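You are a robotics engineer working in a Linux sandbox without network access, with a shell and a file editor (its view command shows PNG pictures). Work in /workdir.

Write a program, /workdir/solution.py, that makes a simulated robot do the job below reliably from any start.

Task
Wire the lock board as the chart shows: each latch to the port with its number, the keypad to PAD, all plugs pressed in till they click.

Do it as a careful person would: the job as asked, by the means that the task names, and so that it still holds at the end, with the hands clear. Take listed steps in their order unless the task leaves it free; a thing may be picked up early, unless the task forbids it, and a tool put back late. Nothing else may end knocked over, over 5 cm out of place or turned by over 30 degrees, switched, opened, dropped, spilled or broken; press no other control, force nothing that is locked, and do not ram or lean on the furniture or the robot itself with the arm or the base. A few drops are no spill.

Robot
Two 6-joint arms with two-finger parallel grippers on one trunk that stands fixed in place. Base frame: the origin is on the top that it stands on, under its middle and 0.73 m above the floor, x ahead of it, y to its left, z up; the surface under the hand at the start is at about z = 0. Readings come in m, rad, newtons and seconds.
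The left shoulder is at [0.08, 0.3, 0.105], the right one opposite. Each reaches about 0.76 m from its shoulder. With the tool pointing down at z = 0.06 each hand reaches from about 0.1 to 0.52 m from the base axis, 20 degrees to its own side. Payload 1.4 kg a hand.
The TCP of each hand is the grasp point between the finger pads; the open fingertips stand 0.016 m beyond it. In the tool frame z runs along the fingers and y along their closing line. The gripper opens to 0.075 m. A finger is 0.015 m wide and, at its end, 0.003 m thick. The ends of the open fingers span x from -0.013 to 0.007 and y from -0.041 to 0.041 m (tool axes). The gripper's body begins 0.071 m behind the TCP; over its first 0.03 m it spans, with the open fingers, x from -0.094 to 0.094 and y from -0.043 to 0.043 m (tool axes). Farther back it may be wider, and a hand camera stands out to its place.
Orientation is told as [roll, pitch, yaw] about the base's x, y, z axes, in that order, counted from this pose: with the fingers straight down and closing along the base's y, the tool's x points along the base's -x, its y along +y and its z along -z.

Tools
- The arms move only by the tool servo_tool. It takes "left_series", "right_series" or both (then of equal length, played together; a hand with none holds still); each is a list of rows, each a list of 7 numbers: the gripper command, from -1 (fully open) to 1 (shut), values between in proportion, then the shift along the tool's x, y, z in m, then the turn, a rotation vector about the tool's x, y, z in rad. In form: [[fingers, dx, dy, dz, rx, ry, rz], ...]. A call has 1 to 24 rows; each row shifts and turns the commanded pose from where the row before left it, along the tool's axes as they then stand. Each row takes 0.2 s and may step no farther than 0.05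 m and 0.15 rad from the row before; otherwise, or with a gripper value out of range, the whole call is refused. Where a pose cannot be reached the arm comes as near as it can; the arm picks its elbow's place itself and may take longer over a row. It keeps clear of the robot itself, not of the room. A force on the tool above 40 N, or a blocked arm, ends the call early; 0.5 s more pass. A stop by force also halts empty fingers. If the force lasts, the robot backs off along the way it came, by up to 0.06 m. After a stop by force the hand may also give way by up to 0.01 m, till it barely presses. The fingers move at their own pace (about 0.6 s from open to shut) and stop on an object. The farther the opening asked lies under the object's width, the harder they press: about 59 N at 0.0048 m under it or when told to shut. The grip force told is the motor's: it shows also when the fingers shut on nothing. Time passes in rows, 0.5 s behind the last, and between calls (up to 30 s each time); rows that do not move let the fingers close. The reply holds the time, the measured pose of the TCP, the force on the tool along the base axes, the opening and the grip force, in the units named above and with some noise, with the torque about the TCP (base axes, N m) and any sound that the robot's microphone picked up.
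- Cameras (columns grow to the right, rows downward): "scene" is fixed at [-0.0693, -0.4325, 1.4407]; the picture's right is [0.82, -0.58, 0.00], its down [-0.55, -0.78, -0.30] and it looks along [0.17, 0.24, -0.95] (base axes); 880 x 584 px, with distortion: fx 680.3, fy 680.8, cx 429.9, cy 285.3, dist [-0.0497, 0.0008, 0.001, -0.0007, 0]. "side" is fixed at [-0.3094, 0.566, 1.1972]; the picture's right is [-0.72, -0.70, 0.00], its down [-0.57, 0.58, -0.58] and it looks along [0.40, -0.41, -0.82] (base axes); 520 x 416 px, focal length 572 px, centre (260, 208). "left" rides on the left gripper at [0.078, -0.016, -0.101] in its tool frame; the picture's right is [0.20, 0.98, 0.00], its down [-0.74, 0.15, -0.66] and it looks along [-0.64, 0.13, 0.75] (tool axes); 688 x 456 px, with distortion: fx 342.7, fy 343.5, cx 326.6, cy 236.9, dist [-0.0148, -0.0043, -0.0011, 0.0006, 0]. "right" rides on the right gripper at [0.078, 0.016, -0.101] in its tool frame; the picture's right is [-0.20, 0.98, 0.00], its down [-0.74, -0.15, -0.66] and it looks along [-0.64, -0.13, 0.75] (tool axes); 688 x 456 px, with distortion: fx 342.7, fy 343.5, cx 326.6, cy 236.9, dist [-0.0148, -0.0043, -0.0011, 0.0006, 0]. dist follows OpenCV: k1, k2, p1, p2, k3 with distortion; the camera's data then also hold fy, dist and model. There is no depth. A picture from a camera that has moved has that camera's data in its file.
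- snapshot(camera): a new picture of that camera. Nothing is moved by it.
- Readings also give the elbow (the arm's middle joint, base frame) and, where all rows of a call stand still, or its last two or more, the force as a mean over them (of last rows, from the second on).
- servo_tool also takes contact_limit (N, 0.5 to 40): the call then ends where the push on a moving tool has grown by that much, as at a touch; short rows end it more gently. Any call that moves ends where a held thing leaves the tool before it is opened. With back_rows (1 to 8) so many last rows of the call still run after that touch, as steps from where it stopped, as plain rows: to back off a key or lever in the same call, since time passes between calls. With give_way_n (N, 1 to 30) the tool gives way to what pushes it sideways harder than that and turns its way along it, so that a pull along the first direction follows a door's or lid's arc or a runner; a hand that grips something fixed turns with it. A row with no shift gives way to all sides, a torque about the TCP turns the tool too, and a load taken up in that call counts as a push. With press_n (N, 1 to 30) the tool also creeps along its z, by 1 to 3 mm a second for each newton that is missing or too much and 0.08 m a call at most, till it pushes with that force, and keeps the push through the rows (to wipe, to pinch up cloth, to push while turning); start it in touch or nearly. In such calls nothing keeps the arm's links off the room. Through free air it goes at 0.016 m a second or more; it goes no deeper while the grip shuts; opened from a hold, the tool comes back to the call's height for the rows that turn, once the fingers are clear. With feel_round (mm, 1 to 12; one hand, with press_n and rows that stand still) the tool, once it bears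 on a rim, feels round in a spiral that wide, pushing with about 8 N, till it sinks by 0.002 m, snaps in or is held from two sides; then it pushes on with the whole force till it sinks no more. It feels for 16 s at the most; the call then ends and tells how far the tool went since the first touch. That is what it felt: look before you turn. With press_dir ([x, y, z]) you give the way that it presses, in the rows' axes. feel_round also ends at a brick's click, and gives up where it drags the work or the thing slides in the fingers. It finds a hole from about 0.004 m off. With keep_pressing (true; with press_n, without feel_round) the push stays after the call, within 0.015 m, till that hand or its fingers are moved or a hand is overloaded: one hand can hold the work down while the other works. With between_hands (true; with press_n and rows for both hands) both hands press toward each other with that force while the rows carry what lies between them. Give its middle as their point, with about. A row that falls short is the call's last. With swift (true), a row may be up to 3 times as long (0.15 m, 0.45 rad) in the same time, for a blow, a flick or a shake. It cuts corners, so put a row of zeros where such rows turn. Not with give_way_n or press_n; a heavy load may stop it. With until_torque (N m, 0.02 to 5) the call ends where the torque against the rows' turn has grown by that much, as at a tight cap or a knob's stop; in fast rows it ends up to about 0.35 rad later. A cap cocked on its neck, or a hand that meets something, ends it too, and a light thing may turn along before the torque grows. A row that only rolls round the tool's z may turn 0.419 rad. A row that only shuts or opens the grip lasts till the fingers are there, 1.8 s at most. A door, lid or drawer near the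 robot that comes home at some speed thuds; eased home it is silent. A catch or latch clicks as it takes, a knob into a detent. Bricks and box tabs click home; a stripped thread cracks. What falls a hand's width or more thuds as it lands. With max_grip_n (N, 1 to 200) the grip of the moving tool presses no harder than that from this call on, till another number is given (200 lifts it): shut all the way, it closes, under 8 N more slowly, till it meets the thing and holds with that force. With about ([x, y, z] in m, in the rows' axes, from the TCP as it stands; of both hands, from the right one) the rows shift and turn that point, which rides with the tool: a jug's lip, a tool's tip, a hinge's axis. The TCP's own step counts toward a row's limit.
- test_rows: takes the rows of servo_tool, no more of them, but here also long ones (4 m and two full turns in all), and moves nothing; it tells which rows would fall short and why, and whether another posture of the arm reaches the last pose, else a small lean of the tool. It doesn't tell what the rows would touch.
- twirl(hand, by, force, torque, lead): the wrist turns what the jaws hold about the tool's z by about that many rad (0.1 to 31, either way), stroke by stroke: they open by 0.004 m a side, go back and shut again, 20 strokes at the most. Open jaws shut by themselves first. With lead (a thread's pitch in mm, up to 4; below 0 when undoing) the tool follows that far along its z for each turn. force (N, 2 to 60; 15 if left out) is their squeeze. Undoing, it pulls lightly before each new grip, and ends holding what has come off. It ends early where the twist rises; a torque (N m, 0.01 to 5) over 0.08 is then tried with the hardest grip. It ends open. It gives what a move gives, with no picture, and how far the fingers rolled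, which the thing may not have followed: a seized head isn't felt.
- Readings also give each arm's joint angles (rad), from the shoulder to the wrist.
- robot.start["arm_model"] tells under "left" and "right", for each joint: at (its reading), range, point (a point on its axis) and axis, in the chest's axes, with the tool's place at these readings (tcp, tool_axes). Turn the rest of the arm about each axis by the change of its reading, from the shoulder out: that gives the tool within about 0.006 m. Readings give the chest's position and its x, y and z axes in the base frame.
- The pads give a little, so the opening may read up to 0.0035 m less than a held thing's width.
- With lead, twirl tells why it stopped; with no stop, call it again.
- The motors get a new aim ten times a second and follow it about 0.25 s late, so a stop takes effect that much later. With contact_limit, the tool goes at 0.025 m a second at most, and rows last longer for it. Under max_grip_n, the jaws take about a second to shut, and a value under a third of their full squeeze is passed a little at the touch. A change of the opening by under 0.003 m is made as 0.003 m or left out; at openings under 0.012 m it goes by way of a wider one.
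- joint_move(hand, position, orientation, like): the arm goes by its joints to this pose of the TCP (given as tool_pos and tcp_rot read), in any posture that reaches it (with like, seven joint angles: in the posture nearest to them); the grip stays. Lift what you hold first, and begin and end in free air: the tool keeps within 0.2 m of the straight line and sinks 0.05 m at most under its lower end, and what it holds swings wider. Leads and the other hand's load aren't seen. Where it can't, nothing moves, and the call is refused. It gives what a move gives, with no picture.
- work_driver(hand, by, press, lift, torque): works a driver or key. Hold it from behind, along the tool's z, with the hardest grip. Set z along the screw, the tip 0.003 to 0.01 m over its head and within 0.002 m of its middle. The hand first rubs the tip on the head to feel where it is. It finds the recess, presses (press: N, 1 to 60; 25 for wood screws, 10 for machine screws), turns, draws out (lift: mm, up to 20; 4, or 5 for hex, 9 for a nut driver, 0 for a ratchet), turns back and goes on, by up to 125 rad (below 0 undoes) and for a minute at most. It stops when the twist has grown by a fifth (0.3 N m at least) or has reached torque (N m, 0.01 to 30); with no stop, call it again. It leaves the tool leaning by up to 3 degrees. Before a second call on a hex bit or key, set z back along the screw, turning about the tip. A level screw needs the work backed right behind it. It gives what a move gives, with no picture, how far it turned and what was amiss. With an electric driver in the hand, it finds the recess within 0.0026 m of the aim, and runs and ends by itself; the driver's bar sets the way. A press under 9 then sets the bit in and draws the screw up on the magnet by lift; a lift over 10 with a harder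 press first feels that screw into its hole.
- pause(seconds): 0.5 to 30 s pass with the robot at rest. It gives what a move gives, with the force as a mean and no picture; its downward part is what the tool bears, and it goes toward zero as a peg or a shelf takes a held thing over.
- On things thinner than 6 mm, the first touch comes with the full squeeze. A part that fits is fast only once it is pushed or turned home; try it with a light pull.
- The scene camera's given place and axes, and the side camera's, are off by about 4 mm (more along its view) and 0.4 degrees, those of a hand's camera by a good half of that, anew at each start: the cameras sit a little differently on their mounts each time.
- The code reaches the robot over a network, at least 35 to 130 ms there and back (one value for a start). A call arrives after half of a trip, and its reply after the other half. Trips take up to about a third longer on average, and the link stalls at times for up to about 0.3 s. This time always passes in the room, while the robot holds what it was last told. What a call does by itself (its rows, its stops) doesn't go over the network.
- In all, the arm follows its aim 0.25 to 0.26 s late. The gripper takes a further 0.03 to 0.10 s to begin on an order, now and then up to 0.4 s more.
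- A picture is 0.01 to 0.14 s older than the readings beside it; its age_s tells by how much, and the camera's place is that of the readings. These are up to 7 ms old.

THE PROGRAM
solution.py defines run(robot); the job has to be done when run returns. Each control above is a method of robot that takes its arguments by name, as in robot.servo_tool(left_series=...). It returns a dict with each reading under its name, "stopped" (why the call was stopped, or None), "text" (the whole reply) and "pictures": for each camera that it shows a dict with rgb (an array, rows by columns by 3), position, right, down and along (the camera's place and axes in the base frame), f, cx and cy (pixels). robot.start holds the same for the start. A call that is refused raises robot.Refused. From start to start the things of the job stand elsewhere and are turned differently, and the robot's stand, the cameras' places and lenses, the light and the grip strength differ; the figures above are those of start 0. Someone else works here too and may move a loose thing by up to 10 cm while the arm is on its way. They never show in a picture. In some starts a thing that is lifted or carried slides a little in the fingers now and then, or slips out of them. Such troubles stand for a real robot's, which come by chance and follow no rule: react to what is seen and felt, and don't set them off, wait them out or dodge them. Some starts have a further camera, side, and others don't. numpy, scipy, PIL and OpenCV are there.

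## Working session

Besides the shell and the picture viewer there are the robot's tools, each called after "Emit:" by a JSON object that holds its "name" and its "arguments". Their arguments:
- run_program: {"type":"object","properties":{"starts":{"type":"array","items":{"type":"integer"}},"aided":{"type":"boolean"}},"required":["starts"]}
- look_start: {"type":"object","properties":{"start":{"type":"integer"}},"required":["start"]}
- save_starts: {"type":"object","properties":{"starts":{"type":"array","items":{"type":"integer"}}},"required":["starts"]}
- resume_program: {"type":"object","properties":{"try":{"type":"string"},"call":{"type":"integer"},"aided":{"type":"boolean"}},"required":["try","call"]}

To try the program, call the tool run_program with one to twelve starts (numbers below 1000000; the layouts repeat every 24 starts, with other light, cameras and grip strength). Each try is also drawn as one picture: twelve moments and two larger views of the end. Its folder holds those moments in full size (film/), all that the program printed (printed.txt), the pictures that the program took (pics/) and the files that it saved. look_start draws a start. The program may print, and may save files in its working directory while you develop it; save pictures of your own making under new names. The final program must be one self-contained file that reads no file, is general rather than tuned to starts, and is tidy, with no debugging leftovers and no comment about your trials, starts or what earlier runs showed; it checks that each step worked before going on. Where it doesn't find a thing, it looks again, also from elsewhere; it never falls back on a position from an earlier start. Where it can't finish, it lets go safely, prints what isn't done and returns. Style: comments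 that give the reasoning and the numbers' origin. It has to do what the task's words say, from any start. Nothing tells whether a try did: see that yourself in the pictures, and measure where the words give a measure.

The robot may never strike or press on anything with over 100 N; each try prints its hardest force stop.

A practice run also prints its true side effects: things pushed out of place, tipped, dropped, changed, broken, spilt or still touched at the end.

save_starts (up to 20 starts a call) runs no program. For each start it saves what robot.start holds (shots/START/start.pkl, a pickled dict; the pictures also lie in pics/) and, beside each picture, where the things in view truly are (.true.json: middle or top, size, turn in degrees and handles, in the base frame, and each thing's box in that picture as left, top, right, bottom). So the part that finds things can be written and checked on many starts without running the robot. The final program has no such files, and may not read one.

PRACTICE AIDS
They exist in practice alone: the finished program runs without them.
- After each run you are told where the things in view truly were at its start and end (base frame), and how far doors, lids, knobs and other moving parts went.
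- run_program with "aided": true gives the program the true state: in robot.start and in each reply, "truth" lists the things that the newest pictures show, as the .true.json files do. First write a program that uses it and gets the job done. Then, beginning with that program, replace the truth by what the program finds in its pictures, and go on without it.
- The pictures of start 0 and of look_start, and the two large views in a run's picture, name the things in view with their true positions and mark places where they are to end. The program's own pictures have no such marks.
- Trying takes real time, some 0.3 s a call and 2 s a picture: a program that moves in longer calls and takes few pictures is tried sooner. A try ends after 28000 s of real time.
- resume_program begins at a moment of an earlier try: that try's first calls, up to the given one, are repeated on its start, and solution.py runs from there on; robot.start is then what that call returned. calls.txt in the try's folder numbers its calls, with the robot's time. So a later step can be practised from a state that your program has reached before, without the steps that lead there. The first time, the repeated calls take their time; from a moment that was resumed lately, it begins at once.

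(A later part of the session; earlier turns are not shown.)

```bash
cd /workdir; sed -n 520,600p src/70_job.py; cat src/90_run.py; cat src/50_room.py
```

```text
        seated.trail, seated.source = -heading(facing), planner.source
        self.room.seated[socket], self.room.failed, self.taken_from = seated, [], None
        self.release(arm)

    # -- the work as a whole

    def inspect(self):
        """Look at the seated plugs, and strike off those that three looks do not find home."""
        for arm in self.arms.values():
            arm.heard = ""
        unseen = list(self.room.seated)
        while unseen:
            socket, earlier = unseen[0], []
            while socket in unseen and len(earlier) < 3:
                places = np.array([self.room.seated[other].place for other in unseen])
                near = np.linalg.norm(places - places[0], axis=1) < (0.01 if earlier else 0.17)
                view = self.look_at(around(*places[near]), earlier)
                if view is None:
                    raise Setback(f"no hand can look at {socket}")
                unseen = [other for other in unseen if not stands(view, self.room.seated[other])]
            if socket in unseen:
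                print("The plug has come out of", socket)
                unseen.remove(socket)
                del self.room.seated[socket]

    def rest(self):
        if self.active:
            self.park(self.active)
        self.active = None

    def put_back(self):
        """Bring a plug that the hand still holds down to where it was taken."""
        arm, pose, self.taken_from = self.active, self.taken_from, None
        if pose:
            self.spots += [(kind, pose[0]) for kind in SHAPE]
        if pose and arm.opening > 0.005:
            arm.wait(max_grip_n=200)
            self.travel(arm, backed(pose, 0.055), LOW)
            arm.move(backed(pose, 0.02))

    def attempt(self, step, *args):
        """Do a step. If anything goes wrong in it, free the hand, so that the work can go on."""
        try:
            step(*args)
        except Exception as why:
            print("Setback:", why)
            self.recover()

    def recover(self):
        if self.active:
            self.room.failed.append(self.active.pose)
            for step in (self.put_back, lambda: self.release(self.active)):
                with contextlib.suppress(Setback, self.robot.Refused):
                    step()

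    def next_step(self):
        """Kind of lead, socket, and the socket for its other end; a begun lead goes first."""
        seated = self.room.seated
        for kind, a, b in sorted(WIRING, key=lambda lead: not any(end in seated for end in lead[1:])):
            # A lead that will not go in by one end is begun by the other.
            for socket, other in sorted(((a, b), (b, a)), key=lambda ends: self.tries[ends[0]] // 4):
                if socket not in seated:
                    return kind, socket, other
        return None

    def work(self):
        """Wire lead after lead until a last look finds all plugs home, or a socket has had its tries."""
        inspected = False
        while True:
            step = self.next_step()
            if any("pop" in arm.heard for arm in self.arms.values()) or not step and not inspected:
                self.attempt(self.inspect)
                inspected = True
            elif step and self.tries[step[1]] < TRIES:
                self.tries[step[1]] += 1
                self.attempt(self.connect, *step)
                inspected = False
            else:
                break
        self.attempt(self.rest)
def run(robot):
    job = Job(robot)
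    try:
        job.prepare()
    except Setback as why:
        print("Nothing is wired:", why)
        return
    job.work()
    missing = [socket for socket in SOCKETS if socket not in job.room.seated]
    print("Not done: no plug is home in " + ", ".join(missing) if missing else "All plugs have clicked home.")
# ---------------------------------------------------------------------------
# What the hand has to keep clear of
# ---------------------------------------------------------------------------

def finger_balls():
    """One finger as balls (x, y, z, radius), with its pad in the plane y = 0."""
    balls = []
    for z in np.array([12.7, 6, -1, -8, -16, -27, -40, -55]) / 1000:
        x0, x1, y0, y1 = (np.interp(-z, -FINGER[:, 0], FINGER[:, k]) for k in range(1, 5))
        r = (y1 - y0) / 2
        balls += [[x, y0 + r, z, r] for x in np.linspace(x0 + r, x1 - r, int((x1 - x0) / 0.011) + 2)]
    return np.array(balls)


FINGER_BALLS = finger_balls()
# The gripper's body, its motor and the camera, in tool axes, from the robot's data and pictures.
BODY_BALLS = np.array([[x, y, -0.086, 0.016] for x in (-0.08, -0.055, -0.03, -0.003) for y in (-0.029, 0, 0.029)]
                      + [[-0.044, 0, -0.13, 0.04], [0.085, 0.012, -0.108, 0.026], [0.085, -0.012, -0.108, 0.026]])
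# The camera pole and the arms' feet and columns, as wide as test_rows keeps the hand off them.
TRUNK_BALLS = np.array([[0, 0, 0.01, 0.065]] + [[0, 0, z, 0.03] for z in np.arange(0.06, 0.5, 0.04)]
                       + [[0.06, s * y, z, r] for s in (1, -1) for y, z, r in (
                           (0.3, 0.105, 0.066), (0.3, 0.05, 0.058), (0.23, 0, 0.058), (0.3, 0, 0.058), (0.37, 0, 0.058))])
HANG = np.array([-0.04, 0.0, -0.04])      # where a held lead's cord turns downward from the leaning hand
CHART_LEAN, CHART_FOOT, CHART_WIDTH = np.radians(30), 128.0, 410.0
# Boxes on the plate and beside it, with the level of their tops (mm over the bench). The keypad
# counts as 5 mm higher, for its keys; the last one is the neighbour's station.
BOXES = np.array([(0, 0, 2000, 2000, 0), (*PLATE_BOX, 3), (*BOARD_BOX, 18), (*KEYPAD_BOX, 23)]
                 + [(*box, 18) for box in LATCH_BOX.values()]
                 + [(x, 207 * np.sign(y), 9, 5, 18) for x, y in LATCH.values()] + [(0, 1470, 2000, 1000, 110)], float)


def arm_balls(arm, q, opening):
    """Hand and links as balls in the base frame. The farther from the fingertips, the less well
    their place is known, so they grow by 6 % of that distance."""
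    finger = FINGER_BALLS + [0, opening / 2, 0, 0]
    hand = np.vstack([finger, finger * [1, -1, 1, 1], BODY_BALLS])
    hand[:, 3] += 0.06 * np.maximum(0.0127 - hand[:, 2], 0)
    p, R = arm.true_pose(q)
    hand[:, :3] = hand[:, :3] @ R.T + p
    shoulder, elbow, pitch, yaw = forward(arm.hand, q)[2]
    links = np.vstack([np.linspace(shoulder, elbow, 5)[3:], np.linspace(elbow, pitch, 5)[1:], yaw])
    return np.vstack([hand, np.c_[links, np.full(len(links), 0.055)]])


def thinned(hand, joints):
    """Of closely spaced waypoints, those that make one servo row each."""
    poses = [forward(hand, q)[:2] for q in joints]
    kept, (last_p, last_R) = [], poses[0]
    for q, pose, (p, R) in zip(joints[1:], poses[1:], poses[2:]):
        if norm(p - last_p) > 0.043 or norm(rot_vector(last_R.T @ R)) > 0.14:
            kept.append(q)
            last_p, last_R = pose
    return kept + [joints[-1]]


def plug_balls(plug):
    return np.array([[*(plug.place + z * plug.nose), r]
                     for z, r in ((0.016, 0.003), (0.006, 0.008), (-0.006, 0.008), (-0.019, 0.004))])


def find_chart(views, plate):
    """The chart's span along the plate's y (mm), from its two green columns; else all it could take."""
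    z, y = np.mgrid[30:200:5.0, -450:451:5.0]
    face = plate.point(CHART_FOOT + 15 + z * np.tan(CHART_LEAN), y, z - 1000 * TOP)
    rgb = np.array([view.sample(view.balanced(), face) for view in views])
    green = np.any((rgb[..., 1] - rgb[..., 0]) / (rgb[..., 1] + 10) > 0.25, 0).mean(0)
    middles = np.arange(-150, 151, 5)
    score = [min(green[np.abs(y[0] - middle - side) < 45].mean() for side in (-135, 135)) for middle in middles]
    middle, doubt = (middles[np.argmax(score)], 20) if max(score) > 0.25 else (0, 110)
    return middle - CHART_WIDTH / 2 - doubt, middle + CHART_WIDTH / 2 + doubt


class Room:
    def __init__(self, plate, arms):
        self.plate, self.arms = plate, arms
        self.chart = -315.0, 315.0
        self.seated = {}                        # the plugs that have clicked, by socket
        self.loose = []                         # the other plugs, as last seen
        self.failed = []                        # tool poses at which the step in hand went wrong

    def on_bench(self, place):
        """Whether a place belongs to this work: within the arms' reach, off chart and neighbour."""
        x, y, _ = self.plate.local(place)
        return (min(norm(place - arm_base(hand)) for hand in SIDE) < 0.66 and place[0] > 0 and y < 470
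                and not (x > CHART_FOOT + 25 and self.chart[0] + 20 < y < self.chart[1] - 20))

    def ground_at(self, place):
        """The level on which a plug there would rest: that of a box if it is well over one, else the bench's."""
        inside = np.all(np.abs(self.plate.local(place)[:2] - BOXES[:, :2]) < BOXES[:, 2:4] - 4, axis=1)
        return TOP if BOXES[inside, 4].max(initial=0) > 10 else 0.0

    def obstacles(self, arm, target=None, now=False):
        """Balls for the trunk, all plugs but `target`, and the other arm: as it is now, or parked."""
        other = self.arms["left" if arm.hand == "right" else "right"]
        limb = arm_balls(other, other.q if now else self.rest(other), FULL_OPENING)[2 * len(FINGER_BALLS) - 10:]
        balls = [TRUNK_BALLS, limb + [0, 0, 0, 0.02]]
        for plug in [*self.seated.values(), *self.loose]:
            if target is None or norm(plug.place - target.place) > 0.013:
                balls.append(plug_balls(plug))
        return np.vstack(balls)

    def gap(self, arm, q, opening, obstacles):
        """The least distance between the arm at these joint angles and the room."""
        balls = arm_balls(arm, q, opening)
        x, y, z = self.plate.local(balls[:, :3]).T[:, :, None] + np.array([0, 0, 1000 * TOP])[:, None, None]
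        beyond = np.array([np.abs(x - BOXES[:, 0]) - BOXES[:, 2], np.abs(y - BOXES[:, 1]) - BOXES[:, 3], z - BOXES[:, 4]])
        boxes = np.linalg.norm(np.maximum(beyond, 0), axis=0) + np.minimum(beyond.max(0), 0)
        before = (CHART_FOOT - x) * np.cos(CHART_LEAN) + z * np.sin(CHART_LEAN)
        chart = np.max([before, self.chart[0] - y, y - self.chart[1]], 0)
        others = cdist(balls[:, :3], obstacles[:, :3]) - obstacles[:, 3]
        return (np.hstack([boxes / 1000, chart / 1000, others]).min(1) - balls[:, 3]).min()

    def strain(self, arm, poses, opening, obstacles):
        """A cost that grows near the joints' ends, the room and poses that failed; inf if it can't be."""
        joints = [arm.joints_for(*pose, rounds=1) for pose in poses]
        margin = min(map(joint_margin, joints))
        if margin < 0.03:
            return np.inf
        gap = min(self.gap(arm, q, opening, obstacles) for q in joints)
        alike = sum(np.exp(-(norm(p - poses[0][0]) / 0.05) ** 2 - 2 * (3 - np.trace(R.T @ poses[0][1])))
                    for p, R in self.failed)
        return np.inf if gap < -0.001 else 0.15 / margin + np.exp(-gap / 0.004) + 3 * alike

    def route(self, arm, goal, height):
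        """Joint waypoints to `goal` and the least gap along them.

        They lie on a line in joint space, but the shoulder leans back as far as it takes to
        pass at `height` and clear of things.
        """
        obstacles = self.obstacles(arm, now=True)
        ends = [arm.true_pose(q)[0] for q in (arm.q, goal)]
        length = norm(ends[1] - ends[0]) + 0.04 * np.abs(goal - arm.q)[4:].max()
        n = int(max(length / 0.012, norm(goal - arm.q) / 0.05)) + 1
        joints, least = [], np.inf
        for share in np.arange(1, n) / n:
            line = arm.q + (goal - arm.q) * share
            level = min(height, ends[0][2] + 1.5 * length * share, ends[1][2] + 1.5 * length * (1 - share))
            leaning = [q for q in line - np.outer(np.arange(0, 0.8, 0.025), np.eye(7)[1]) if outreach(q) > 0.08]
            q = next((q for q in leaning if (arm.true_pose(q)[0][2] >= level or q is leaning[-1])
                      and self.gap(arm, q, arm.opening, obstacles) > 0.008), line)
            if q is line:
                least = min(least, self.gap(arm, line, arm.opening, obstacles))
            joints.append(q)
        return thinned(arm.hand, [arm.q, *joints, goal]), least

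    @staticmethod
    def raised(arm, height):
        """Joint angles with the TCP straight over its place; the hand leans outward as far as that takes."""
        p, R = arm.pose
        axis = np.cross(p - arm_base(arm.hand), UP)
        options = [arm.joints_for(np.r_[p[:2], max(p[2], height)], rot(lean * axis / norm(axis)) @ R)
                   for lean in np.arange(0, 0.9, 0.1)]
        return next((q for q in options if joint_margin(q) > 0), arm.q)

    def rest(self, arm):
        """Joint angles with the arm drawn in, high, and turned 80 degrees away from the plate."""
        x, y, _ = self.plate.origin - arm_base(arm.hand)
        away = np.arctan2(y, x) + SIDE[arm.hand] * np.radians(80)
        return inverse(arm.hand, arm_base(arm.hand) + 0.24 * heading(away) + 0.11 * UP,
                       tool_axes(away + np.pi, np.radians(-35)))

    def viewpoint(self, arm, points, earlier=()):
        """Cost, pose and line of sight for a look at the points, unlike the `earlier` lines of sight."""
        # The line of sight through the middle of the picture's upper half, clear of the fingers.
        sight = np.array([-0.39, 0.08 * SIDE[arm.hand], 0.917])
        target = (np.min(points, 0) + np.max(points, 0)) / 2
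        obstacles, best = self.obstacles(arm), (np.inf, None, None)
        for facing, tilt, far in itertools.product(range(0, 360, 30), range(-30, 46, 15), (0.25, 0.3, 0.35)):
            R = tool_axes(np.radians(facing), np.radians(tilt))
            ray = R @ sight
            camera = target - far * ray
            p = camera - R @ arm.mount[1]
            q = inverse(arm.hand, p, R)
            if joint_margin(q) > 0:
                # Best from near by and from above, but with the fingers over the arching cords.
                hidden = 1 - arm.open_view.seen_from((R @ arm.mount[0], camera)).shows(points).mean()
                cost = (8 * far + 4 * (1 + ray[2]) + 6 * hidden + 30 * max(0.16 - p[2], 0) + 0.6 * norm(q - arm.q)
                        + sum(4 * np.exp(-norm(ray - other) / 0.3) for other in earlier))
                if cost < best[0]:
                    cost += self.strain(arm, [(p, R)], FULL_OPENING, obstacles)
                    best = min(best, (cost, (p, R), ray), key=first)
        return best

    def open_ground(self):
        """Places on bench, plate and board, and how far each is from edges, chart, plugs and wired cords."""
        x, y = (a.reshape(-1, 1) for a in np.mgrid[-260:90:20, -330:331:20])
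        beyond = np.array([np.abs(x - BOXES[2:, 0]) - BOXES[2:, 2], np.abs(y - BOXES[2:, 1]) - BOXES[2:, 3]])
        edges = np.linalg.norm(np.maximum(beyond, 0), axis=0) + np.minimum(beyond.max(0), 0)
        on_board = edges[:, 0] < 0
        edges[:, 0] = np.abs(edges[:, 0])
        # The hand needs 30 mm more room before the chart than a finger does.
        chart = np.max([CHART_FOOT - x, self.chart[0] - y, y - self.chart[1]], 0) - 30
        places = self.plate.point(x[:, 0], y[:, 0], np.where(on_board, 0, -16))
        taken = [plug.place for plug in [*self.seated.values(), *self.loose]] + [
            place for _, a, b in WIRING if a in self.seated and b in self.seated
            for place in np.linspace(self.seated[a].place, self.seated[b].place, 6)]
        return places, np.hstack([edges / 1000, chart / 1000, cdist(places, np.reshape(taken, (-1, 3))) - 0.01]).min(1)

    def detour(self, start, by, goal):
        """How much longer a cord gets on seated plugs that it may catch, if its end goes to `goal` by way of `by`."""
        swept = np.float32([start, by, goal])[:, :2].copy()
        return max([norm(plug.place - start) + norm(goal - plug.place) - norm(goal - start) for plug in self.seated.values()
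                    if cv2.pointPolygonTest(swept, plug.place[:2].tolist(), True) > -0.03], default=0.0)

    def hanging(self, arm, place, levels):
        """Joint angles that hang a held lead over `place` from each of the levels; None if there are none.

        The hand has to lean outward to get so high. It rolls so that the cord leaves it sideways.
        """
        x, y, _ = place - arm_base(arm.hand)
        obstacles, options = self.obstacles(arm), []
        for lean, roll in itertools.product(np.radians(range(45, 91, 5)), (1.7, -1.7)):
            R = tool_axes(np.arctan2(y, x) + np.pi, -lean) @ rot_z(roll)
            poses = [(np.r_[(place - R @ HANG)[:2], level], R) for level in levels]
            cost = self.strain(arm, poses, 0.015, obstacles)
            if cost < np.inf:
                joints = [arm.joints_for(*pose) for pose in poses]
                options.append((cost + 2 * lean + 0.3 * norm(joints[0] - arm.q), joints))
        return min(options, key=first)[1] if options else None
```

```bash
cd /workdir; cat src/60_plan.py src/40_arm.py
```

```text
# ---------------------------------------------------------------------------
# Choosing how to take a plug, turn it in the fingers and push it home
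# ---------------------------------------------------------------------------
# A plug lies level but goes in upright, and the hand can't lean by the 90 degrees between. So
# it is held lightly and its nose is pushed against the side of a box, which turns it upright.

GRIP = np.array([-0.001, 0.0, 0.0105])    # the middle of the pads' hold, about which a plug turns
PICK_OPENINGS = 0.032, 0.023              # 9 mm to spare on each side of a plug, or 4 where it is tight
RELEASE_OPENING = 0.028
ANGLES = np.radians([15, 25, 5, 35, -5])  # angles to turn a plug to; the camera sees the nose best from 15 on


def wall_spots():
    """Places on the sides of board and latches (mm) with room before them, and the way into each."""
    spots = [(-104, y, 0) for y in (-40, 0, 40)] + [(x, 70 * s, -90 * s) for x in (-80, -25, 25) for s in (1, -1)]
    for n, (x, y) in LATCH.items():
        s = np.sign(y)
        spots += [(x + dx, 202 * s, -90 * s) for dx in (-17.5, 17.5) if (n, dx) != (6, -17.5)]
        spots += [(x + dx, 132 * s, 90 * s) for dx in (-14, 14)]
    return spots + [(-124, 150, 0), (-124, 185, 0), (88, 180, 180), (88, -180, 180)]


def held_at(kind, across, angle, shallow=0.0):
    """As a plug is best taken: by its middle, or 4 mm behind that if it has far to turn and slide."""
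    ahead = np.interp(abs(angle - ANGLES[0]), np.radians([20, 45]), [-0.001, 0.004])
    return Held(kind, across, GRIP + [ahead * np.sin(angle), 0, min(ahead, 0) * np.cos(angle) + shallow], angle)


def turned(held, angle):
    """A plug after a turn between the pads; the push that turns it also slides it by 10 mm a radian."""
    by = angle - held.angle
    return held.at(GRIP + rot_y(by) @ (held.place - GRIP) + 0.01 * by * rot_y(angle)[:, 0], angle)


def turn_risk(held):
    """A cost for turning a plug on. The less of it the pads cover, the sooner it is pushed out; 150 mm2 hold well."""
    pad = np.array([[x, z] for z, *xs, _, _ in FINGER[:2] for x in xs])
    body = placed(SHAPE[held.kind].body, held.pose)[:, ::2]
    area, _ = cv2.intersectConvexConvex(*(np.float32(hull(1000 * side)) for side in (pad, body)))
    return (150 / (area + 1)) ** 3


def upright_pose(held, facing, place):
    """The tool's pose that stands the plug upright with its tip at `place`."""
    R = tool_axes(facing, -held.angle)
    return place - R @ held.tip, R


def shifted(pose, by):
    return pose[0] + by, pose[1]


def backed(pose, by):
    return pose[0] - by * pose[1][:, 2], pose[1]


class Grasp:
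    def __init__(self, plug, axes, held, opening):
        self.plug, self.axes, self.held, self.opening = plug, axes, held, opening

    def pose(self, plug):
        return plug.place - self.axes @ self.held.place, self.axes

    def suits(self, plug):
        """Whether a new sight of the plug differs from the one planned for by no more than its noise."""
        return norm(plug.place - self.plug.place) < 0.007 and plug.nose @ self.plug.nose > 0.985


class Turn:
    """Turning a held plug to `angle` by pushing its nose toward the heading `way` against a wall."""

    def __init__(self, held, angle, spot, way):
        self.held, self.angle, self.spot, self.way = held, angle, spot, heading(way)
        self.sense = 1 if held.angle > angle else -1
        self.facing = way if self.sense > 0 else way + np.pi
        # The nose ends 5 degrees short of upright, and starts at most 52 from it, or it would
        # rather slide back between the pads than turn.
        last = self.sense * np.radians(5) - angle
        self.tilts = self.sense * min(self.sense * last, np.radians(52) - self.sense * held.angle), last

    def tilt(self, held):
        """The hand keeps its tilt for the first quarter of the turn, where the nose has the least leverage."""
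        return np.interp((held.angle - self.held.angle) / (self.angle - self.held.angle), [0.25, 1], self.tilts)

    def pose(self, held, aim, gap=0.0):
        """The tool's pose that sets the plug with its nose `gap` before the wall, for a step to `aim`."""
        R, shape = tool_axes(self.facing, self.tilt(held)), SHAPE[held.kind]
        nose = (placed(shape.nose, held.pose) - held.tip) @ R.T
        # The nose starts 2.5 mm over the foot of the 15 mm wall. Near upright only the nose may lie
        # under the wall's top: a push on the body has half the leverage, and slides the plug out.
        spare = np.interp(abs(aim.angle + self.tilt(aim)), np.radians([15, 35]), [-0.0015, 0.004])
        depth = min(0.0125 + nose[:, 2].min(), shape.tip - shape.half[2] + spare)
        return self.spot - depth * UP - ((nose @ self.way).max() + gap) * self.way - R @ held.tip, R


class Planner:
    """The cheapest ways in which one arm can bring a plug from near `source` into a socket."""

    def __init__(self, room, arm, kind, socket, source):
        self.room, self.arm, self.kind, self.source = room, arm, kind, source
        self.hole = room.plate.point(*SOCKETS[socket])
        self.obstacles = room.obstacles(arm)
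        self.known = {}

    def insertion(self, held):
        """Cost and facing."""
        if not np.radians(-15) < held.angle < np.radians(45):
            return np.inf, None
        # A red plug is round. A blue one's wider side has to lie along the plate's x.
        facings = range(0, 360, 15) if self.kind == "red" else (90, 270) if held.across else (0, 180)
        best = np.inf, None
        for facing in self.room.plate.yaw + np.radians(facings):
            pose = upright_pose(held, facing, self.hole - 0.009 * UP)
            # The cord leaves the hand on the side away from the camera, best toward where it came from.
            trail = (self.source - self.hole) @ heading(facing) / norm(self.source - self.hole)
            cost = ((held.angle - ANGLES[0]) / np.radians(20)) ** 2 + 0.3 * (1 + trail)
            if cost < best[0]:
                cost += self.room.strain(self.arm, [pose, shifted(pose, 0.04 * UP)], RELEASE_OPENING, self.obstacles)
                best = min(best, (cost, facing), key=first)
        return best

    def turn(self, held, angle, bound):
        """Cost and Turn, if there is one under the bound."""
        plate, best = self.room.plate, (bound, None)
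        anywhere = 1 + turn_risk(held) + abs(angle - held.angle) / 0.6
        for (x, y, way), skew in itertools.product(wall_spots(), (0, -20, 20)):
            spot = plate.point(x, y)
            detour = norm(spot - self.source) + norm(self.hole - spot) - norm(self.hole - self.source)
            cost = anywhere + 8 * detour + abs(skew) / 25
            if cost < best[0]:
                turn = Turn(held, angle, spot, plate.yaw + np.radians(way + skew))
                start, end = turn.pose(held, held, 0.006), turned(held, angle)
                poses = [start, turn.pose(end, end), shifted(start, 0.035 * UP)]
                cost += self.room.strain(self.arm, poses, 0.015, self.obstacles)
                best = min(best, (cost, turn), key=first)
        return best if best[1] else (np.inf, None)

    def way(self, held):
        """Cost, and the Turn that is best made before the plug is pushed in, if any."""
        best = self.insertion(held)[0], None
        for angle in ANGLES[np.abs(ANGLES - held.angle) > np.radians(15)]:
            key = "insertion", angle, held.across
                self.known[key] = self.insertion(held_at(self.kind, held.across, angle))[0]
            more, turn = self.turn(held, angle, best[0] - self.known[key])
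            best = min(best, (self.known[key] + more, turn), key=first)
        return best

    def grasp(self, plug, bound=np.inf, near=None):
        """Cost and Grasp, with what follows it counted in; best with the tool's axes like `near`."""
        options = []
        for quarter, angle, roll, skew in itertools.product(range(4), range(-95, 116, 10), (0, -14, 14), range(-28, 29, 14)):
            # The pads square up a plug that they meet a little rolled or askew.
            R = plug.axes @ rot_z(np.radians(90 * quarter + roll)) @ rot_y(-np.radians(angle)) @ rot_z(np.radians(skew))
            if R[2, 2] < -0.6:
                cost = abs(roll) / 8 + abs(skew) / 14 + (max(abs(angle) - 65, 0) / 25) ** 2 + (1 + R[2, 2])
                # With its cord toward the camera a plug turns less surely, and the cord may hide it.
                cost += 2.5 * (angle < -30)
                if near is not None:
                    cost += 3 * (3 - np.trace(near.T @ R)) + 2 * np.sqrt(max(3 - np.trace(near.T @ R), 0))
                # The farther a plug has to turn, the more it slides, and the deeper it is best held.
                depths = ((-0.002, -0.7), (0, 0), (0.003, 2.5)) if abs(angle) > 70 else ((0, 0), (0.003, 1.5))
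                options += [(cost + more + 1.2 * tight, R, angle, quarter % 2 == 0, shallow, tight)
                            for shallow, more in depths for tight in range(1 + (abs(skew) < 20))]
        obstacles, best = self.room.obstacles(self.arm, plug), (bound, None)
        # A plug that seems sunk in the bench shows that the arm is higher than it is thought to be.
        sunk = max(0.0, -lowest(plug.kind, plug.pose)) * UP
        for cost, R, angle, across, shallow, tight in sorted(options, key=first):
            if cost >= best[0]:
                break
            held = held_at(plug.kind, across or plug.kind == "red", np.radians(angle), shallow)
            pose, key = (plug.place - R @ held.place, R), ("way", angle, held.across)
            if cost + self.known.get(key, 0) < best[0]:
                cost += self.room.strain(self.arm, [shifted(pose, sunk), backed(pose, 0.055)], PICK_OPENINGS[tight], obstacles)
                if cost < best[0]:
                        self.known[key] = self.way(held_at(plug.kind, held.across, held.angle))[0]
                    best = min(best, (cost + self.known[key], Grasp(plug, R, held, PICK_OPENINGS[tight])), key=first)
        return best if best[1] else (np.inf, None)
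# ---------------------------------------------------------------------------
# An arm that learns where it truly is
# ---------------------------------------------------------------------------

# How far each joint trails its command while it moves (rad), and how stiff it is (N m / rad);
# both fitted to the joints' readings against their commands.
FRICTION = np.array([0.0045, 0.012, 0.0, 0.007, 0.010, 0.008, 0.008])
STIFFNESS = np.array([80, 80, np.inf, 80, 20, 20, 20])
# The unknowns between readings and truth, with their spread: six joint offsets, the give of
# shoulder and elbow with reach, the plate's place, and a small rest (shift, turn) that holds
# only near the pose where it was seen.
ERROR_SPREAD = np.array([0.03, 0.02, 0.02, 0.04, 0.04, 0.05, 0.03, 0.03, 0.012, 0.012, 0.001,
                         0.001, 0.001, 0.001, 0.005, 0.005, 0.005])
LOCAL = slice(11, 17)
FULL_OPENING = 0.075


class Setback(Exception):
    """A step did not work out; the job goes on from what is then seen."""


class Arm:
    def __init__(self, robot, hand):
        self.robot, self.hand = robot, hand
        self.mount, self.mount_measured = camera_mount(hand), False
        self.error, self.cov = np.zeros(len(ERROR_SPREAD)), np.diag(ERROR_SPREAD ** 2)
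        self.grip = -1.0
        self.heard = ""
        self.q = None
        self.read(robot.start)
        self.command = self.q                   # the joint angles last commanded
        self.open_view = self.masked(robot.start["pictures"][hand])     # what the open fingers leave free

    # -- where the hand is

    def read(self, reply):
        h = self.hand
        R = Rotation.from_euler("xyz", reply[h + "_tcp_rot"]).as_matrix() @ TOOL_DOWN
        # The pose is read more finely than the joints.
        q = inverse(h, np.array(reply[h + "_tool_pos"]), R)
        coarse = np.array(reply[h + "_joint angles"])
        q = q if q is not None and np.abs(q - coarse).max() < 0.02 else coarse
        if self.q is not None:
            kept = np.ones(len(self.error))
            kept[LOCAL] = np.exp(-norm(q - self.q) / 0.6)
            self.error *= kept
            self.cov = self.cov * np.outer(kept, kept) + np.diag((1 - kept ** 2) * ERROR_SPREAD ** 2)
        self.q = q
        self.opening = reply[h + "_grip_width"]
        self.span = self.opening + reply[h + "_grasp_force"] / 59000     # the pads give by 1 mm for 59 N
        self.heard += str(reply.get("heard", ""))
        self.reply = reply
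        return reply

    def true_pose(self, q, error=None):
        error = self.error if error is None else error
        _, _, (shoulder, elbow, _, wrist) = forward(self.hand, q)
        offset = np.array([*error[:2], 0.0, *error[2:6]])
        offset[1] += error[6] * (np.hypot(*(wrist - shoulder)[:2]) - 0.3)
        offset[3] += error[7] * (np.hypot(*(wrist - elbow)[:2]) - 0.25)
        p, R, _ = forward(self.hand, q + offset)
        return p + error[8:11] + error[11:14], rot(error[14:17]) @ R

    @property
    def pose(self):
        return self.true_pose(self.q)

    def at(self, point):
        """Where a point that rides with the tool is."""
        p, R = self.pose
        return p + R @ point

    def joints_for(self, p, R, rounds=3):
        """The readings at which the tool truly has this pose; None if the arm is too short."""
        aim_p, aim_R = p, R
        for _ in range(rounds):
            q = inverse(self.hand, aim_p, aim_R)
            if q is None:
                return None
            got_p, got_R = self.true_pose(q)
            aim_p, aim_R = aim_p + p - got_p, R @ got_R.T @ aim_R
        return inverse(self.hand, aim_p, aim_R)

    def camera_pose(self, error=None):
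        p, R = self.true_pose(self.q, error)
        return R @ self.mount[0], p + R @ self.mount[1]

    def filtered(self, misfit, noise, loose):
        """The error and its covariance after a measurement; misfits beyond `loose` fade out."""
        x, prior = self.error.copy(), np.linalg.inv(self.cov)
        for scale in (8 * loose, 4 * loose, 2 * loose, loose, loose):
            e, J = misfit(x), slope(misfit, x, 1e-4)
            w = 1 / (noise ** 2 * (1 + (e / scale) ** 2) ** 2)
            information = prior + J.T @ (J * w[:, None])
            x -= np.linalg.solve(information, J.T @ (w * e) + prior @ (x - self.error))
        return x, np.linalg.inv(information)

    def picture(self):
        return self.masked(self.robot.snapshot(camera=self.hand)["pictures"][self.hand])

    def masked(self, picture):
        """The picture as a View from the camera's true place, with the hand's own parts masked."""
        if not self.mount_measured and self.opening > 0.03:
            place = measure_mount(View(picture), self.mount, self.opening)
            if place is not None:
                self.mount, self.mount_measured = (self.mount[0], place), True
        view = View(picture).seen_from(self.camera_pose())
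        for polygon in finger_outlines(view, self.mount, self.opening):
            cv2.fillConvexPoly(view.free, np.round(polygon).astype(np.int32), 0.0)
        view.free[355:] = 0                     # the gripper's rails fill the picture's foot
        return view

    def sight_plate(self, view, plate):
        """Correct the arm's error by the plate's landmarks; gives how many of them agree."""
        def centre(error):
            p, R = self.true_pose(self.q, error)
            return p + R[:, 2] * max(p[2], 0.0)

        if view.shows([plate.point(x, y) for x, y, _, _ in MARKS]).sum() < 3:
            return 0
        J = slope(centre, self.error, 1e-4)
        doubt = 1000 * np.sqrt(np.trace(J @ self.cov @ J.T))
        error, cov, agree = self.error, self.cov, 0
        if doubt > 8:
            _, seen = search_plate(view, plate.origin, (0.07, 0.07), plate.yaw)
            points, pixels = seen.marks_in(view, 9.0)
            points = plate.point(*seen.local(points).T)
        else:
            points, pixels = plate.marks_in(view, 3 * doubt + 3)
        for final in (False, True):
            if len(points) < 3:
                agree = 0
                break

            def misfit(x):
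                return (view.project(points, self.camera_pose(x)) - pixels).ravel()

            error, cov = self.filtered(misfit, 0.3, 1.5)
            agree = int((np.linalg.norm(misfit(error).reshape(-1, 2), axis=1) < 1.2).sum())
            if not final:
                view.R, view.t = self.camera_pose(error)
                points, pixels = plate.marks_in(view, 2.4)
        if agree >= (3 if doubt <= 8 else 7):
            self.error, self.cov = error, cov
        else:
            agree = 0
        view.R, view.t = self.camera_pose()
        return agree

    # -- moving

    def send(self, joints, **options):
        """Command these joint angles in turn, in rows within the servo's limits."""
        rows = []
        last_p, last_R, _ = forward(self.hand, self.command)
        for q in np.clip(joints, Q_LOW + 0.002, Q_HIGH - 0.002):
            p, R, _ = forward(self.hand, q)
            turn = rot_vector(last_R.T @ R)
            n = int(max(norm(p - last_p) / 0.049, norm(turn) / 0.148)) + 1
            rows += [[float(v) for v in (self.grip, *(last_R @ rot(turn * k / n)).T @ (p - last_p) / n, *turn / n)]
                     for k in range(n)]
            last_p, last_R, self.command = p, R, q
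        for i in range(0, len(rows), 24):
            try:
                reply = self.read(self.robot.servo_tool(**{self.hand + "_series": rows[i:i + 24]}, **options))
                stopped, short = reply["stopped"], "out of reach" in reply["text"]
            except self.robot.Refused as why:
                stopped, short = why, False
            if stopped or short:
                missed = norm(self.command - self.q) > 0.1 or i + 24 < len(rows)
                self.rebase()
                if stopped or missed:
                    raise Setback(f"the {self.hand} arm was stopped: {stopped or 'out of reach'}")

    def rebase(self):
        """Make the commanded pose known again, by a joint move to where the arm is."""
        self.command = np.clip(self.q, Q_LOW + 0.01, Q_HIGH - 0.01)
        p, R, _ = forward(self.hand, self.command)
        angles = Rotation.from_matrix(R @ TOOL_DOWN).as_euler("xyz")
        self.read(self.robot.joint_move(hand=self.hand, position=p.tolist(), orientation=angles.tolist(),
                                        like=self.command.tolist()))

    def open_to(self, width):
        """The fingers' opening from the next move on; 0 shuts them."""
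        self.grip = 1 - 2 * width / FULL_OPENING

    def wait(self, rows=1, **options):
        self.send([self.command] * rows, **options)

    def check_reach(self, joints):
        if min(map(joint_margin, joints)) < -0.05:
            raise Setback(f"the {self.hand} arm does not reach")

    def through(self, joints, **options):
        """Follow joint waypoints, each joint led by its friction so that it arrives."""
        self.check_reach(joints)
        commands, last, lead = [], self.q, np.clip(self.command - self.q, -2.5 * FRICTION, 2.5 * FRICTION)
        for q in joints:
            way, moving = np.sign(q - last), np.abs(q - last) > 0.0012
            # A joint that already pulls the right way keeps the lead that it has shown to need.
            lead = np.where(moving, way * np.where(way * lead > 0.7 * FRICTION, way * lead, FRICTION), lead)
            last = np.where(moving, q, last)
            commands.append(q + lead)
        self.send(commands, **options)

    def move(self, *poses, step=0.03, **options):
        """Go in straight lines through `poses`, by `step` in a row at most."""
        joints, (last_p, last_R) = [], self.pose
        for p, R in poses:
            turn = rot_vector(R @ last_R.T)
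            n = int(max(norm(p - last_p) / step, norm(turn) / 0.125)) + 1
            joints += [self.joints_for(last_p + (p - last_p) * k / n, rot(turn * k / n) @ last_R)
                       for k in range(1, n + 1)]
            last_p, last_R = p, R
        self.through(joints, **options)

    def settle(self, pose, point, tolerance, tries):
        """Nudge the joints until the tool's `point` is within the tolerance of its aim."""
        for _ in range(tries):
            if norm((pose[0] + pose[1] @ point - self.at(point)) * [1, 1, 0.6]) < tolerance:
                break
            self.move(pose)

    def spring(self, q, point, force):
        """How far beyond `q` the soft joints have to be commanded for `point` to push with `force`."""
        def place(q):
            p, R, _ = forward(self.hand, q)
            return p + R @ point

        return force @ slope(place, q, 1e-4) / STIFFNESS

    def bear(self, poses, point, force, rows=2):
        """Go through poses at which `point` pushes with `force`."""
        joints = [self.joints_for(*pose) for pose in poses]
        self.check_reach(joints)
        lead = self.spring(joints[-1], point, force) + FRICTION * np.tanh((joints[-1] - self.q) / 0.002)
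        self.ramp([q + lead for q in joints], [rows] * len(joints))

    def ramp(self, stops, rows):
        self.send([q for a, b, n in zip([self.command, *stops], stops, rows) for q in np.linspace(a, b, n + 1)[1:]])

    def land(self, q, descent, point):
        """Lift `point` and stand it down with 3.5 N about where the joint angles `q` put it.

        `descent` is the joints' way for the last 14 mm down. Every joint comes from the same side
        each time, from beyond its play of 0.01 rad, so the point misses by the same each time.
        """
        way = np.where(descent < 0, -1, 1) * (FRICTION > 0)
        lead, run_up = way * FRICTION, way * np.maximum(np.abs(descent), 0.015)
        over = q - 0.3 * descent + lead
        self.ramp([self.q - 0.7 * descent - lead, q - run_up - lead, over, over, q + 0.2 * descent + lead,
                   q + 0.2 * descent + lead + self.spring(q, point, -3.5 * UP)], [2, 2, 3, 1, 2, 1])
```

```bash
cd /workdir; cat src/10_base.py; cat dev/dbg.py; cat dev/mk.py
```

```text
import contextlib
import copy
import itertools

import cv2
import numpy as np
from scipy.ndimage import map_coordinates
from scipy.spatial.distance import cdist
from scipy.spatial.transform import Rotation

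# ---------------------------------------------------------------------------
# Rotations and the arms' kinematics
# ---------------------------------------------------------------------------

UP = np.array([0.0, 0.0, 1.0])
TOOL_DOWN = np.diag([-1.0, 1.0, -1.0])    # tool axes at roll = pitch = yaw = 0
SIDE = {"left": 1, "right": -1}

# Joint ranges and link sizes are those of robot.start["arm_model"]; the third joint is a dummy.
# The elbow is straight at 0.24 rad, where the arm loses its hold on the tool, so it stays bent.
Q_LOW = np.array([-2.583, -1.536, -1.0, 0.4, -1.536, 0.035, -2.059])
Q_HIGH = np.array([3.019, 2.059, 1.0, 3.054, 1.536, 3.107, 2.059])
UPPER_ARM = 0.264
FOREARM = np.array([0.245, 0.0, 0.06])
WRIST_DROP = 0.074                        # from the wrist's pitch axis to its yaw axis
WRIST_TO_TCP = np.array([0.044, 0.0, 0.1663])


def rot_x(a):
    c, s = np.cos(a), np.sin(a)
    return np.array([[1, 0, 0], [0, c, -s], [0, s, c]])


def rot_y(a):
    c, s = np.cos(a), np.sin(a)
    return np.array([[c, 0, s], [0, 1, 0], [-s, 0, c]])


def rot_z(a):
    c, s = np.cos(a), np.sin(a)
    return np.array([[c, -s, 0], [s, c, 0], [0, 0, 1]])


def rot(vector):
    return cv2.Rodrigues(np.array(vector, float))[0]


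def rot_vector(R):
    return Rotation.from_matrix(R).as_rotvec()


def norm(v):
    return float(np.linalg.norm(v))


def first(option):
    return option[0]


def heading(angle):
    return np.array([np.cos(angle), np.sin(angle), 0.0])


def tool_axes(facing, tilt=0.0):
    """Fingers down, the camera's side of the hand toward the heading `facing`.

    A positive tilt swings the fingertips toward that heading and so raises the camera.
    """
    return rot_z(facing + np.pi) @ rot_y(tilt) @ TOOL_DOWN


def facing_of(R):
    return np.arctan2(R[0, 1], -R[1, 1])


def arm_base(hand):
    return np.array([0.06, 0.3 * SIDE[hand], 0.105])


def forward(hand, q):
    """TCP, tool axes and the joints' centres (shoulder, elbow, wrist pitch, wrist yaw)."""
    s = SIDE[hand]
    turn = rot_z(-s * q[0])
    fore = q[1] + q[3] - np.pi / 2
    wrist = turn @ rot_y(fore + q[4] - np.pi / 2)
    shoulder = arm_base(hand) + 0.02 * turn[:, 0]
    elbow = shoulder + turn @ rot_y(q[1])[:, 2] * UPPER_ARM
    pitch = elbow + turn @ rot_y(fore) @ FOREARM
    yaw = pitch - WRIST_DROP * wrist[:, 2]
    R = wrist @ rot_x(s * (q[5] - np.pi / 2)) @ rot_z(s * q[6]) @ TOOL_DOWN
    return yaw + R @ WRIST_TO_TCP, R, (shoulder, elbow, pitch, yaw)


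def inverse(hand, p, R):
    """Joint angles (elbow up) for a pose, whatever their ranges; None if the arm is too short."""
    s = SIDE[hand]
    w = p - R @ WRIST_TO_TCP - arm_base(hand)
    azimuth = np.arctan2(w[1], w[0])
    M = rot_z(-azimuth) @ R @ TOOL_DOWN
    pitch = np.arctan2(M[0, 2], M[2, 2])
    u = np.hypot(w[0], w[1]) + WRIST_DROP * np.sin(pitch) - 0.02
    v = w[2] + WRIST_DROP * np.cos(pitch)
    a, b, d = UPPER_ARM, norm(FOREARM), np.hypot(u, v)
    if not 0.05 < d < a + b - 0.001:
        return None
    q1 = np.arctan2(u, v) - np.arccos((a * a + d * d - b * b) / (2 * a * d))
    q3 = np.pi - np.arccos((a * a + b * b - d * d) / (2 * a * b)) + np.arctan2(FOREARM[2], FOREARM[0])
    return np.array([-s * azimuth, q1, 0.0, q3, pitch + np.pi - q1 - q3,
                     np.pi / 2 - s * np.arcsin(M[1, 2]), s * np.arctan2(M[1, 0], M[1, 1])])


def outreach(q):
    """How far the wrist is ahead of the arm's upright axis; on it, the arm can't follow the tool."""
    fore = q[1] + q[3] - np.pi / 2
    return 0.02 + UPPER_ARM * np.sin(q[1]) + rot_y(fore)[0] @ FOREARM + WRIST_DROP * np.cos(fore + q[4])


def joint_margin(q):
    return -1.0 if q is None else min(*(q - Q_LOW), *(Q_HIGH - q), 10 * (outreach(q) - 0.06))


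def slope(function, x, step):
    """Jacobian by central differences; `step` is one number or one for each unknown."""
    step = np.broadcast_to(step, len(x))
    return np.array([(function(x + d) - function(x - d)) / (2 * h) for d, h in zip(np.diag(step), step)]).T


def robust_fit(misfit, x0, spread, scale, start=None, rounds=6):
    """Gauss-Newton fit of x, a priori x0 +- spread, in which misfits beyond `scale` fade out."""
    x = np.array(x0 if start is None else start, float)
    spread = np.asarray(spread, float)
    for _ in range(rounds):
        e, J = misfit(x), slope(misfit, x, spread * 0.02) * spread
        w = 1 / (scale ** 2 + e ** 2)
        x += spread * np.linalg.solve(J.T @ (J * w[:, None]) + np.eye(len(x)), -J.T @ (w * e) - (x - x0) / spread)
    return x


import pickle, time, traceback, os, functools
np.set_printoptions(precision=1, suppress=True, linewidth=220)
D = np.degrees
G = dict(calls=0, t=0.0, n=0, job=None, w0=time.time(), view=None, truth=None)

def log(*a):
    with open("log.txt", "a") as f:
        print(f"[{G['calls']:4d} {G['t']:6.1f} w{time.time() - G['w0']:4.0f}]", *a, file=f)

class Proxy:
    def __init__(self, robot):
        self._r = robot; self.start = robot.start; self.Refused = robot.Refused
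    def __getattr__(self, name):
        def call(**kw):
            r = getattr(self._r, name)(**kw)
            G['calls'] += 1; G['t'] = r.get("time_s", G['t'])
            if r.get("heard") or r.get("stopped"): log("   !!", name, "heard", r.get("heard"), "stopped", r.get("stopped"))
            if "out of reach" in r.get("text", ""): log("   !! short", [l for l in r["text"].splitlines() if "out of reach" in l][0][-130:])
            if name == "snapshot": G['truth'] = r.get("truth")
            return r
        return call

def loc(p): return G['job'].room.plate.local(p) + [0, 0, 18]
def hs(h): return f"(x{h.place[0]*1000:.1f} y{h.place[1]*1000:.1f} z{h.place[2]*1000:.1f} a{D(h.angle):.0f}{'' if h.across else ' n'})"
def ps(p): return f"{p.kind[0]}{loc(p.place)} hd{D(np.arctan2(p.nose[1], p.nose[0])):.0f} tl{D(np.arccos(-p.nose[2])):.0f} y{abs(p.axes[2,1]):.1f} q{p.quality:.2f}"
def pos(pose): return f"{loc(pose[0])} f{D(facing_of(pose[1])):.0f} t{D(np.arcsin(pose[1][:, 2] @ heading(facing_of(pose[1])))):.0f} r{D(np.arcsin(pose[1][2, 1])):.0f}"
def near_truth(arm, p):
    out = []
    for t in G['truth'] or []:
        if t["name"].endswith("plug"):
            c = np.array(t["centre"]) + arm.error[8:11]
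            if norm(c - p) < 0.025: out.append(f"TRUE{loc(c)} hd{t['yaw'] - 90:.0f} tl{t['tilt']}")
    return " ".join(out)

def wrap_method(cls, name, before=None, after=None):
    old = getattr(cls, name)
    @functools.wraps(old)
    def new(self, *a, **k):
        if before: before(self, *a, **k)
        r = old(self, *a, **k)
        if after: after(self, r, *a, **k)
        return r
    setattr(cls, name, new)

def save_view(arm, view):
    G['n'] += 1; G['view'] = view
    os.makedirs("v", exist_ok=True)
    pickle.dump(dict(png=cv2.imencode(".png", view.rgb)[1], K=view.K, dist=view.dist, R=view.R, t=view.t, hand=arm.hand, mount=arm.mount,
                     opening=arm.opening, truth=G['truth'], error=arm.error.copy(), q=arm.q, command=arm.command, plate=(G['job'].room.plate.origin, G['job'].room.plate.yaw), pose=arm.pose), open(f"v/{G['n']:03d}.pkl", "wb"))

_sp = Arm.sight_plate
def sight(self, view, plate):
    p0 = self.at(GRIP); n = _sp(self, view, plate); save_view(self, view)
    log(f"  v{G['n']} {self.hand} {pos(self.pose)} marks {n} d{(self.at(GRIP) - p0) * 1000}", f"TIP {loc(self.at(G['tip']))}" if G.get('tip') is not None else "")
    return n
Arm.sight_plate = sight

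_fh = fit_held
def fit_held(view, guess, *a):
    q, h = _fh(view, guess, *a); arm = G['job'].active
    log(f"    held {hs(h)} q{q:.2f} guess {hs(guess)} span {arm.span*1000:.1f} tip {loc(arm.at(h.tip))} mid {loc(arm.at(h.place))}", near_truth(arm, arm.at(h.place)))
    return q, h

_pi = plugs_in
def plugs_in(*a, **k):
    t = time.process_time(); r = _pi(*a, **k)
    log(f"    plugs ({time.process_time() - t:.1f}s)", "; ".join(ps(p) for p in r)[:400]); return r

def checkpoint(job, *a):
    job.pending = list(a) if isinstance(a[0], Planner) else None
    if job.pending: a[0].known = {}
    robot = job.robot
    job.robot = None
    for arm in job.arms.values(): arm.robot = None; arm.open_view.rgb = arm.open_view.rgb[:1, :1]; arm.reply = {k: v for k, v in arm.reply.items() if k != "pictures"}
    def plain(o):
        if isinstance(o, (Job, Arm, Room, Plate, Plug, Planner, Held, View)): return ("OBJ", type(o).__name__, id(o), plain(o.__dict__))
        if isinstance(o, dict): return {k: plain(v) for k, v in o.items()}
        if isinstance(o, list): return [plain(v) for v in o]
        return o
    pickle.dump((plain(job), G['calls'], G['n']), open(f"cp{G['calls']:04d}.pkl", "wb"))
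    job.robot = robot
    for arm in job.arms.values(): arm.robot = robot
    log("  cp", "source", loc(a[0].source)) if job.pending else log("=== CONNECT", *a)

def restore(path, robot):
    data, G['calls'], G['n'] = pickle.load(open(path, "rb")); made = {}
    def live(o):
        if isinstance(o, tuple) and len(o) == 4 and isinstance(o[0], str) and o[0] == "OBJ":
            if o[2] not in made:
                cls = globals()[o[1]]; made[o[2]] = cls.__new__(cls); made[o[2]].__dict__.update({'ground': 0.0} if cls is Plug else {}, **live(o[3]))
            return made[o[2]]
        if isinstance(o, dict): return {k: live(v) for k, v in o.items()}
        if isinstance(o, list): return [live(v) for v in o]
        return o
    job = live(data); job.robot = robot
    for arm in job.arms.values(): arm.robot = robot
    return job

wrap_method(Job, "connect", before=checkpoint)
wrap_method(Job, "seat", before=checkpoint)
wrap_method(Job, "prepare", after=lambda s, r: log("plate", s.room.plate.origin * 1000, D(s.room.plate.yaw), "chart", s.room.chart, "spots", len(s.spots), "mounts", [a.mount[1] * 1000 for a in s.arms.values()]))
wrap_method(Job, "best_of", after=lambda s, r, plugs, *a: log(f"  best of {len(plugs)}: {r[0]:.1f}", *((ps(r[2].plug), r[1].arm.hand, pos(r[2].pose(r[2].plug))) if r[1] else ())))
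wrap_method(Job, "track", after=lambda s, r, *a: log("    track", ps(r), near_truth(s.active, r.place)))
wrap_method(Job, "turn", before=lambda s, arm, t, h: log(f"  TURN {hs(t.held)} -> {D(t.angle):.0f} at {loc(t.spot)} way {t.way} tilts {D(np.array(t.tilts))}"))
wrap_method(Job, "insert", before=lambda s, arm, socket, held, facing, *a: log(f"  INSERT {socket} {hs(held)} facing {D(facing):.0f}"))
wrap_method(Job, "recover", before=lambda s: log("  RECOVER", traceback.format_exc().strip().splitlines()[-1] if "Setback" in traceback.format_exc().strip().splitlines()[-1] else traceback.format_exc()))
wrap_method(Planner, "grasp", after=lambda s, r, plug, *a, **k: k.get("near") is not None and log(f"    grasp {r[0]:.1f}", *((pos(r[1].pose(plug)), hs(r[1].held), r[1].opening) if r[1] else ())))
def bear_log(arm, r, poses, point, force, *a):
    log("      bear", force, "aim", loc(poses[-1][0] + poses[-1][1] @ point), "got", loc(arm.at(point)), "F", np.array(arm.reply[arm.hand + "_ft_force"]), "rot", D(rot_vector(arm.pose[1] @ poses[-1][1].T)))
wrap_method(Arm, "bear", after=bear_log)
wrap_method(Arm, "land", before=lambda s, q, d, point: G.update(tip=point), after=lambda s, r, q, d, point: log("      land", loc(s.at(point)), "F", np.array(s.reply[s.hand + "_ft_force"])))
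wrap_method(Job, "enter", after=lambda s, r, *a: G.update(tip=None))
wrap_method(Job, "lay_out", before=lambda s, *a: log("  LAYOUT", *a))
wrap_method(Job, "laying", after=lambda s, r, *a: log("  LAYING", loc(r[0]) if r else None))
wrap_method(Arm, "settle", after=lambda s, r, pose, point, *a: log("      settled off", (s.at(point) - pose[0] - pose[1] @ point) * 1000))
wrap_method(Job, "follow_cord", after=lambda s, r, *a: log("  END", ps(r) if r else None))
wrap_method(Room, "hanging", after=lambda s, r, arm, place, *a: log("    hang", loc(place), r is not None))
_tc = trace_cord
def trace_cord(*a):
    r = _tc(*a); log("    trace", *[f"{loc(a[3][k].place)} {r[1][k]:.2f};" for k in np.argsort(r[1])[:3]], f"last {loc(r[0][-1])} zmax {r[0][:, 2].max() * 1000:.0f}"); return r
_cg = Job.check_grip
def check_grip(arm):
    if not 0.0132 < arm.span < 0.0156: log("    bad grip", arm.opening, arm.span)
    _cg(arm)
Job.check_grip = staticmethod(check_grip)
wrap_method(Job, "gauged", after=lambda s, r, arm, held: log("    GAUGED", hs(r), "tip", loc(arm.at(r.tip))))
_route = Room.route
def route(self, arm, goal, height):
    j, g = _route(self, arm, goal, height)
    if g < 0.008: log(f"    route gap {g*1000:.0f}")
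    return j, g
Room.route = route

_fp = search_plate
def search_plate(*a):
    r = _fp(*a); log(f"  plate score {r[0]:.2f}", r[1].origin * 1000, D(r[1].yaw)); return r
_st = stands
def stands(view, plug):
    x, q = fit_plug(view, plug.kind, lambda x: (plug.axes @ rot_z(x[0]), plug.place + x[1] * UP), np.zeros(2), [0.3, 0.012])
    r = _st(view, plug); log(f"    stands {r} {loc(plug.place)} dz {x[1] * 1000:.1f} q{q:.2f}"); return r

class Enough(BaseException): pass
SETBACKS = 12
PRESET = {}

def run(robot):
    robot = Proxy(robot); G['w0'] = time.time()
    try:
        if RESUME:
            paths = ['/workdir/runs/' + p for p in RESUME.split(',')]
            miss = lambda p: sum(norm(a.q - robot.start[h + "_joint angles"]) for h, a in restore(p, robot).arms.items())
            job = G['job'] = restore(min(paths, key=miss), robot)
            job.__dict__.setdefault("spares", list(job.room.loose))
            for k in job.tries: job.tries[k] = PRESET.get(k, job.tries[k])
        else:
            job = G['job'] = Job(robot)
        if LIMIT:
            count = [0]
            def stop(*a):
                count[0] += 1
                if count[0] > LIMIT: checkpoint(job, "stop"); raise Enough
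            wrap_method(Job, "connect", before=stop)
        bad = [0]
        def many(*a):
            bad[0] += 1
            if bad[0] > SETBACKS: log("  RECOVER (last)", traceback.format_exc().strip().splitlines()[-1]); raise Enough
        wrap_method(Job, "recover", before=many)
        wrap_method(Job, "lay_out", before=lambda *a: bad.__setitem__(0, bad[0] + 0.5))
        if not RESUME: job.prepare()
        elif getattr(job, "pending", None):
            job.attempt(job.seat, *job.pending)
        job.work()
    except Enough:
        pass
    except Exception:
        log(traceback.format_exc()); print(traceback.format_exc()[-150:])
    log("END seated", list(job.room.seated)); print("seated", len(job.room.seated), "t", G['t'], "wall", round(time.time() - G['w0']))
# usage: mk.py [limit] [checkpoint]   (debug build)    |   mk.py final
import glob,sys
a=sys.argv[1:]
files=sorted(glob.glob('/workdir/src/[0-8]*.py'))
if a and a[0]=='final':
    text="\n\n\n".join(open(f).read().strip("\n") for f in files+['/workdir/src/90_run.py'])+"\n"
else:
    text="\n\n\n".join(open(f).read().strip("\n") for f in files+['/workdir/dev/dbg.py']+a[2:])+"\n"
    text+=f"LIMIT={int(a[0]) if a else 0}\nRESUME={a[1] if len(a)>1 and a[1]!='-' else None!r}\n"
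compile(text,'solution.py','exec')
open('/workdir/solution.py','w').write(text)
print(len(text.splitlines()),'lines')
```

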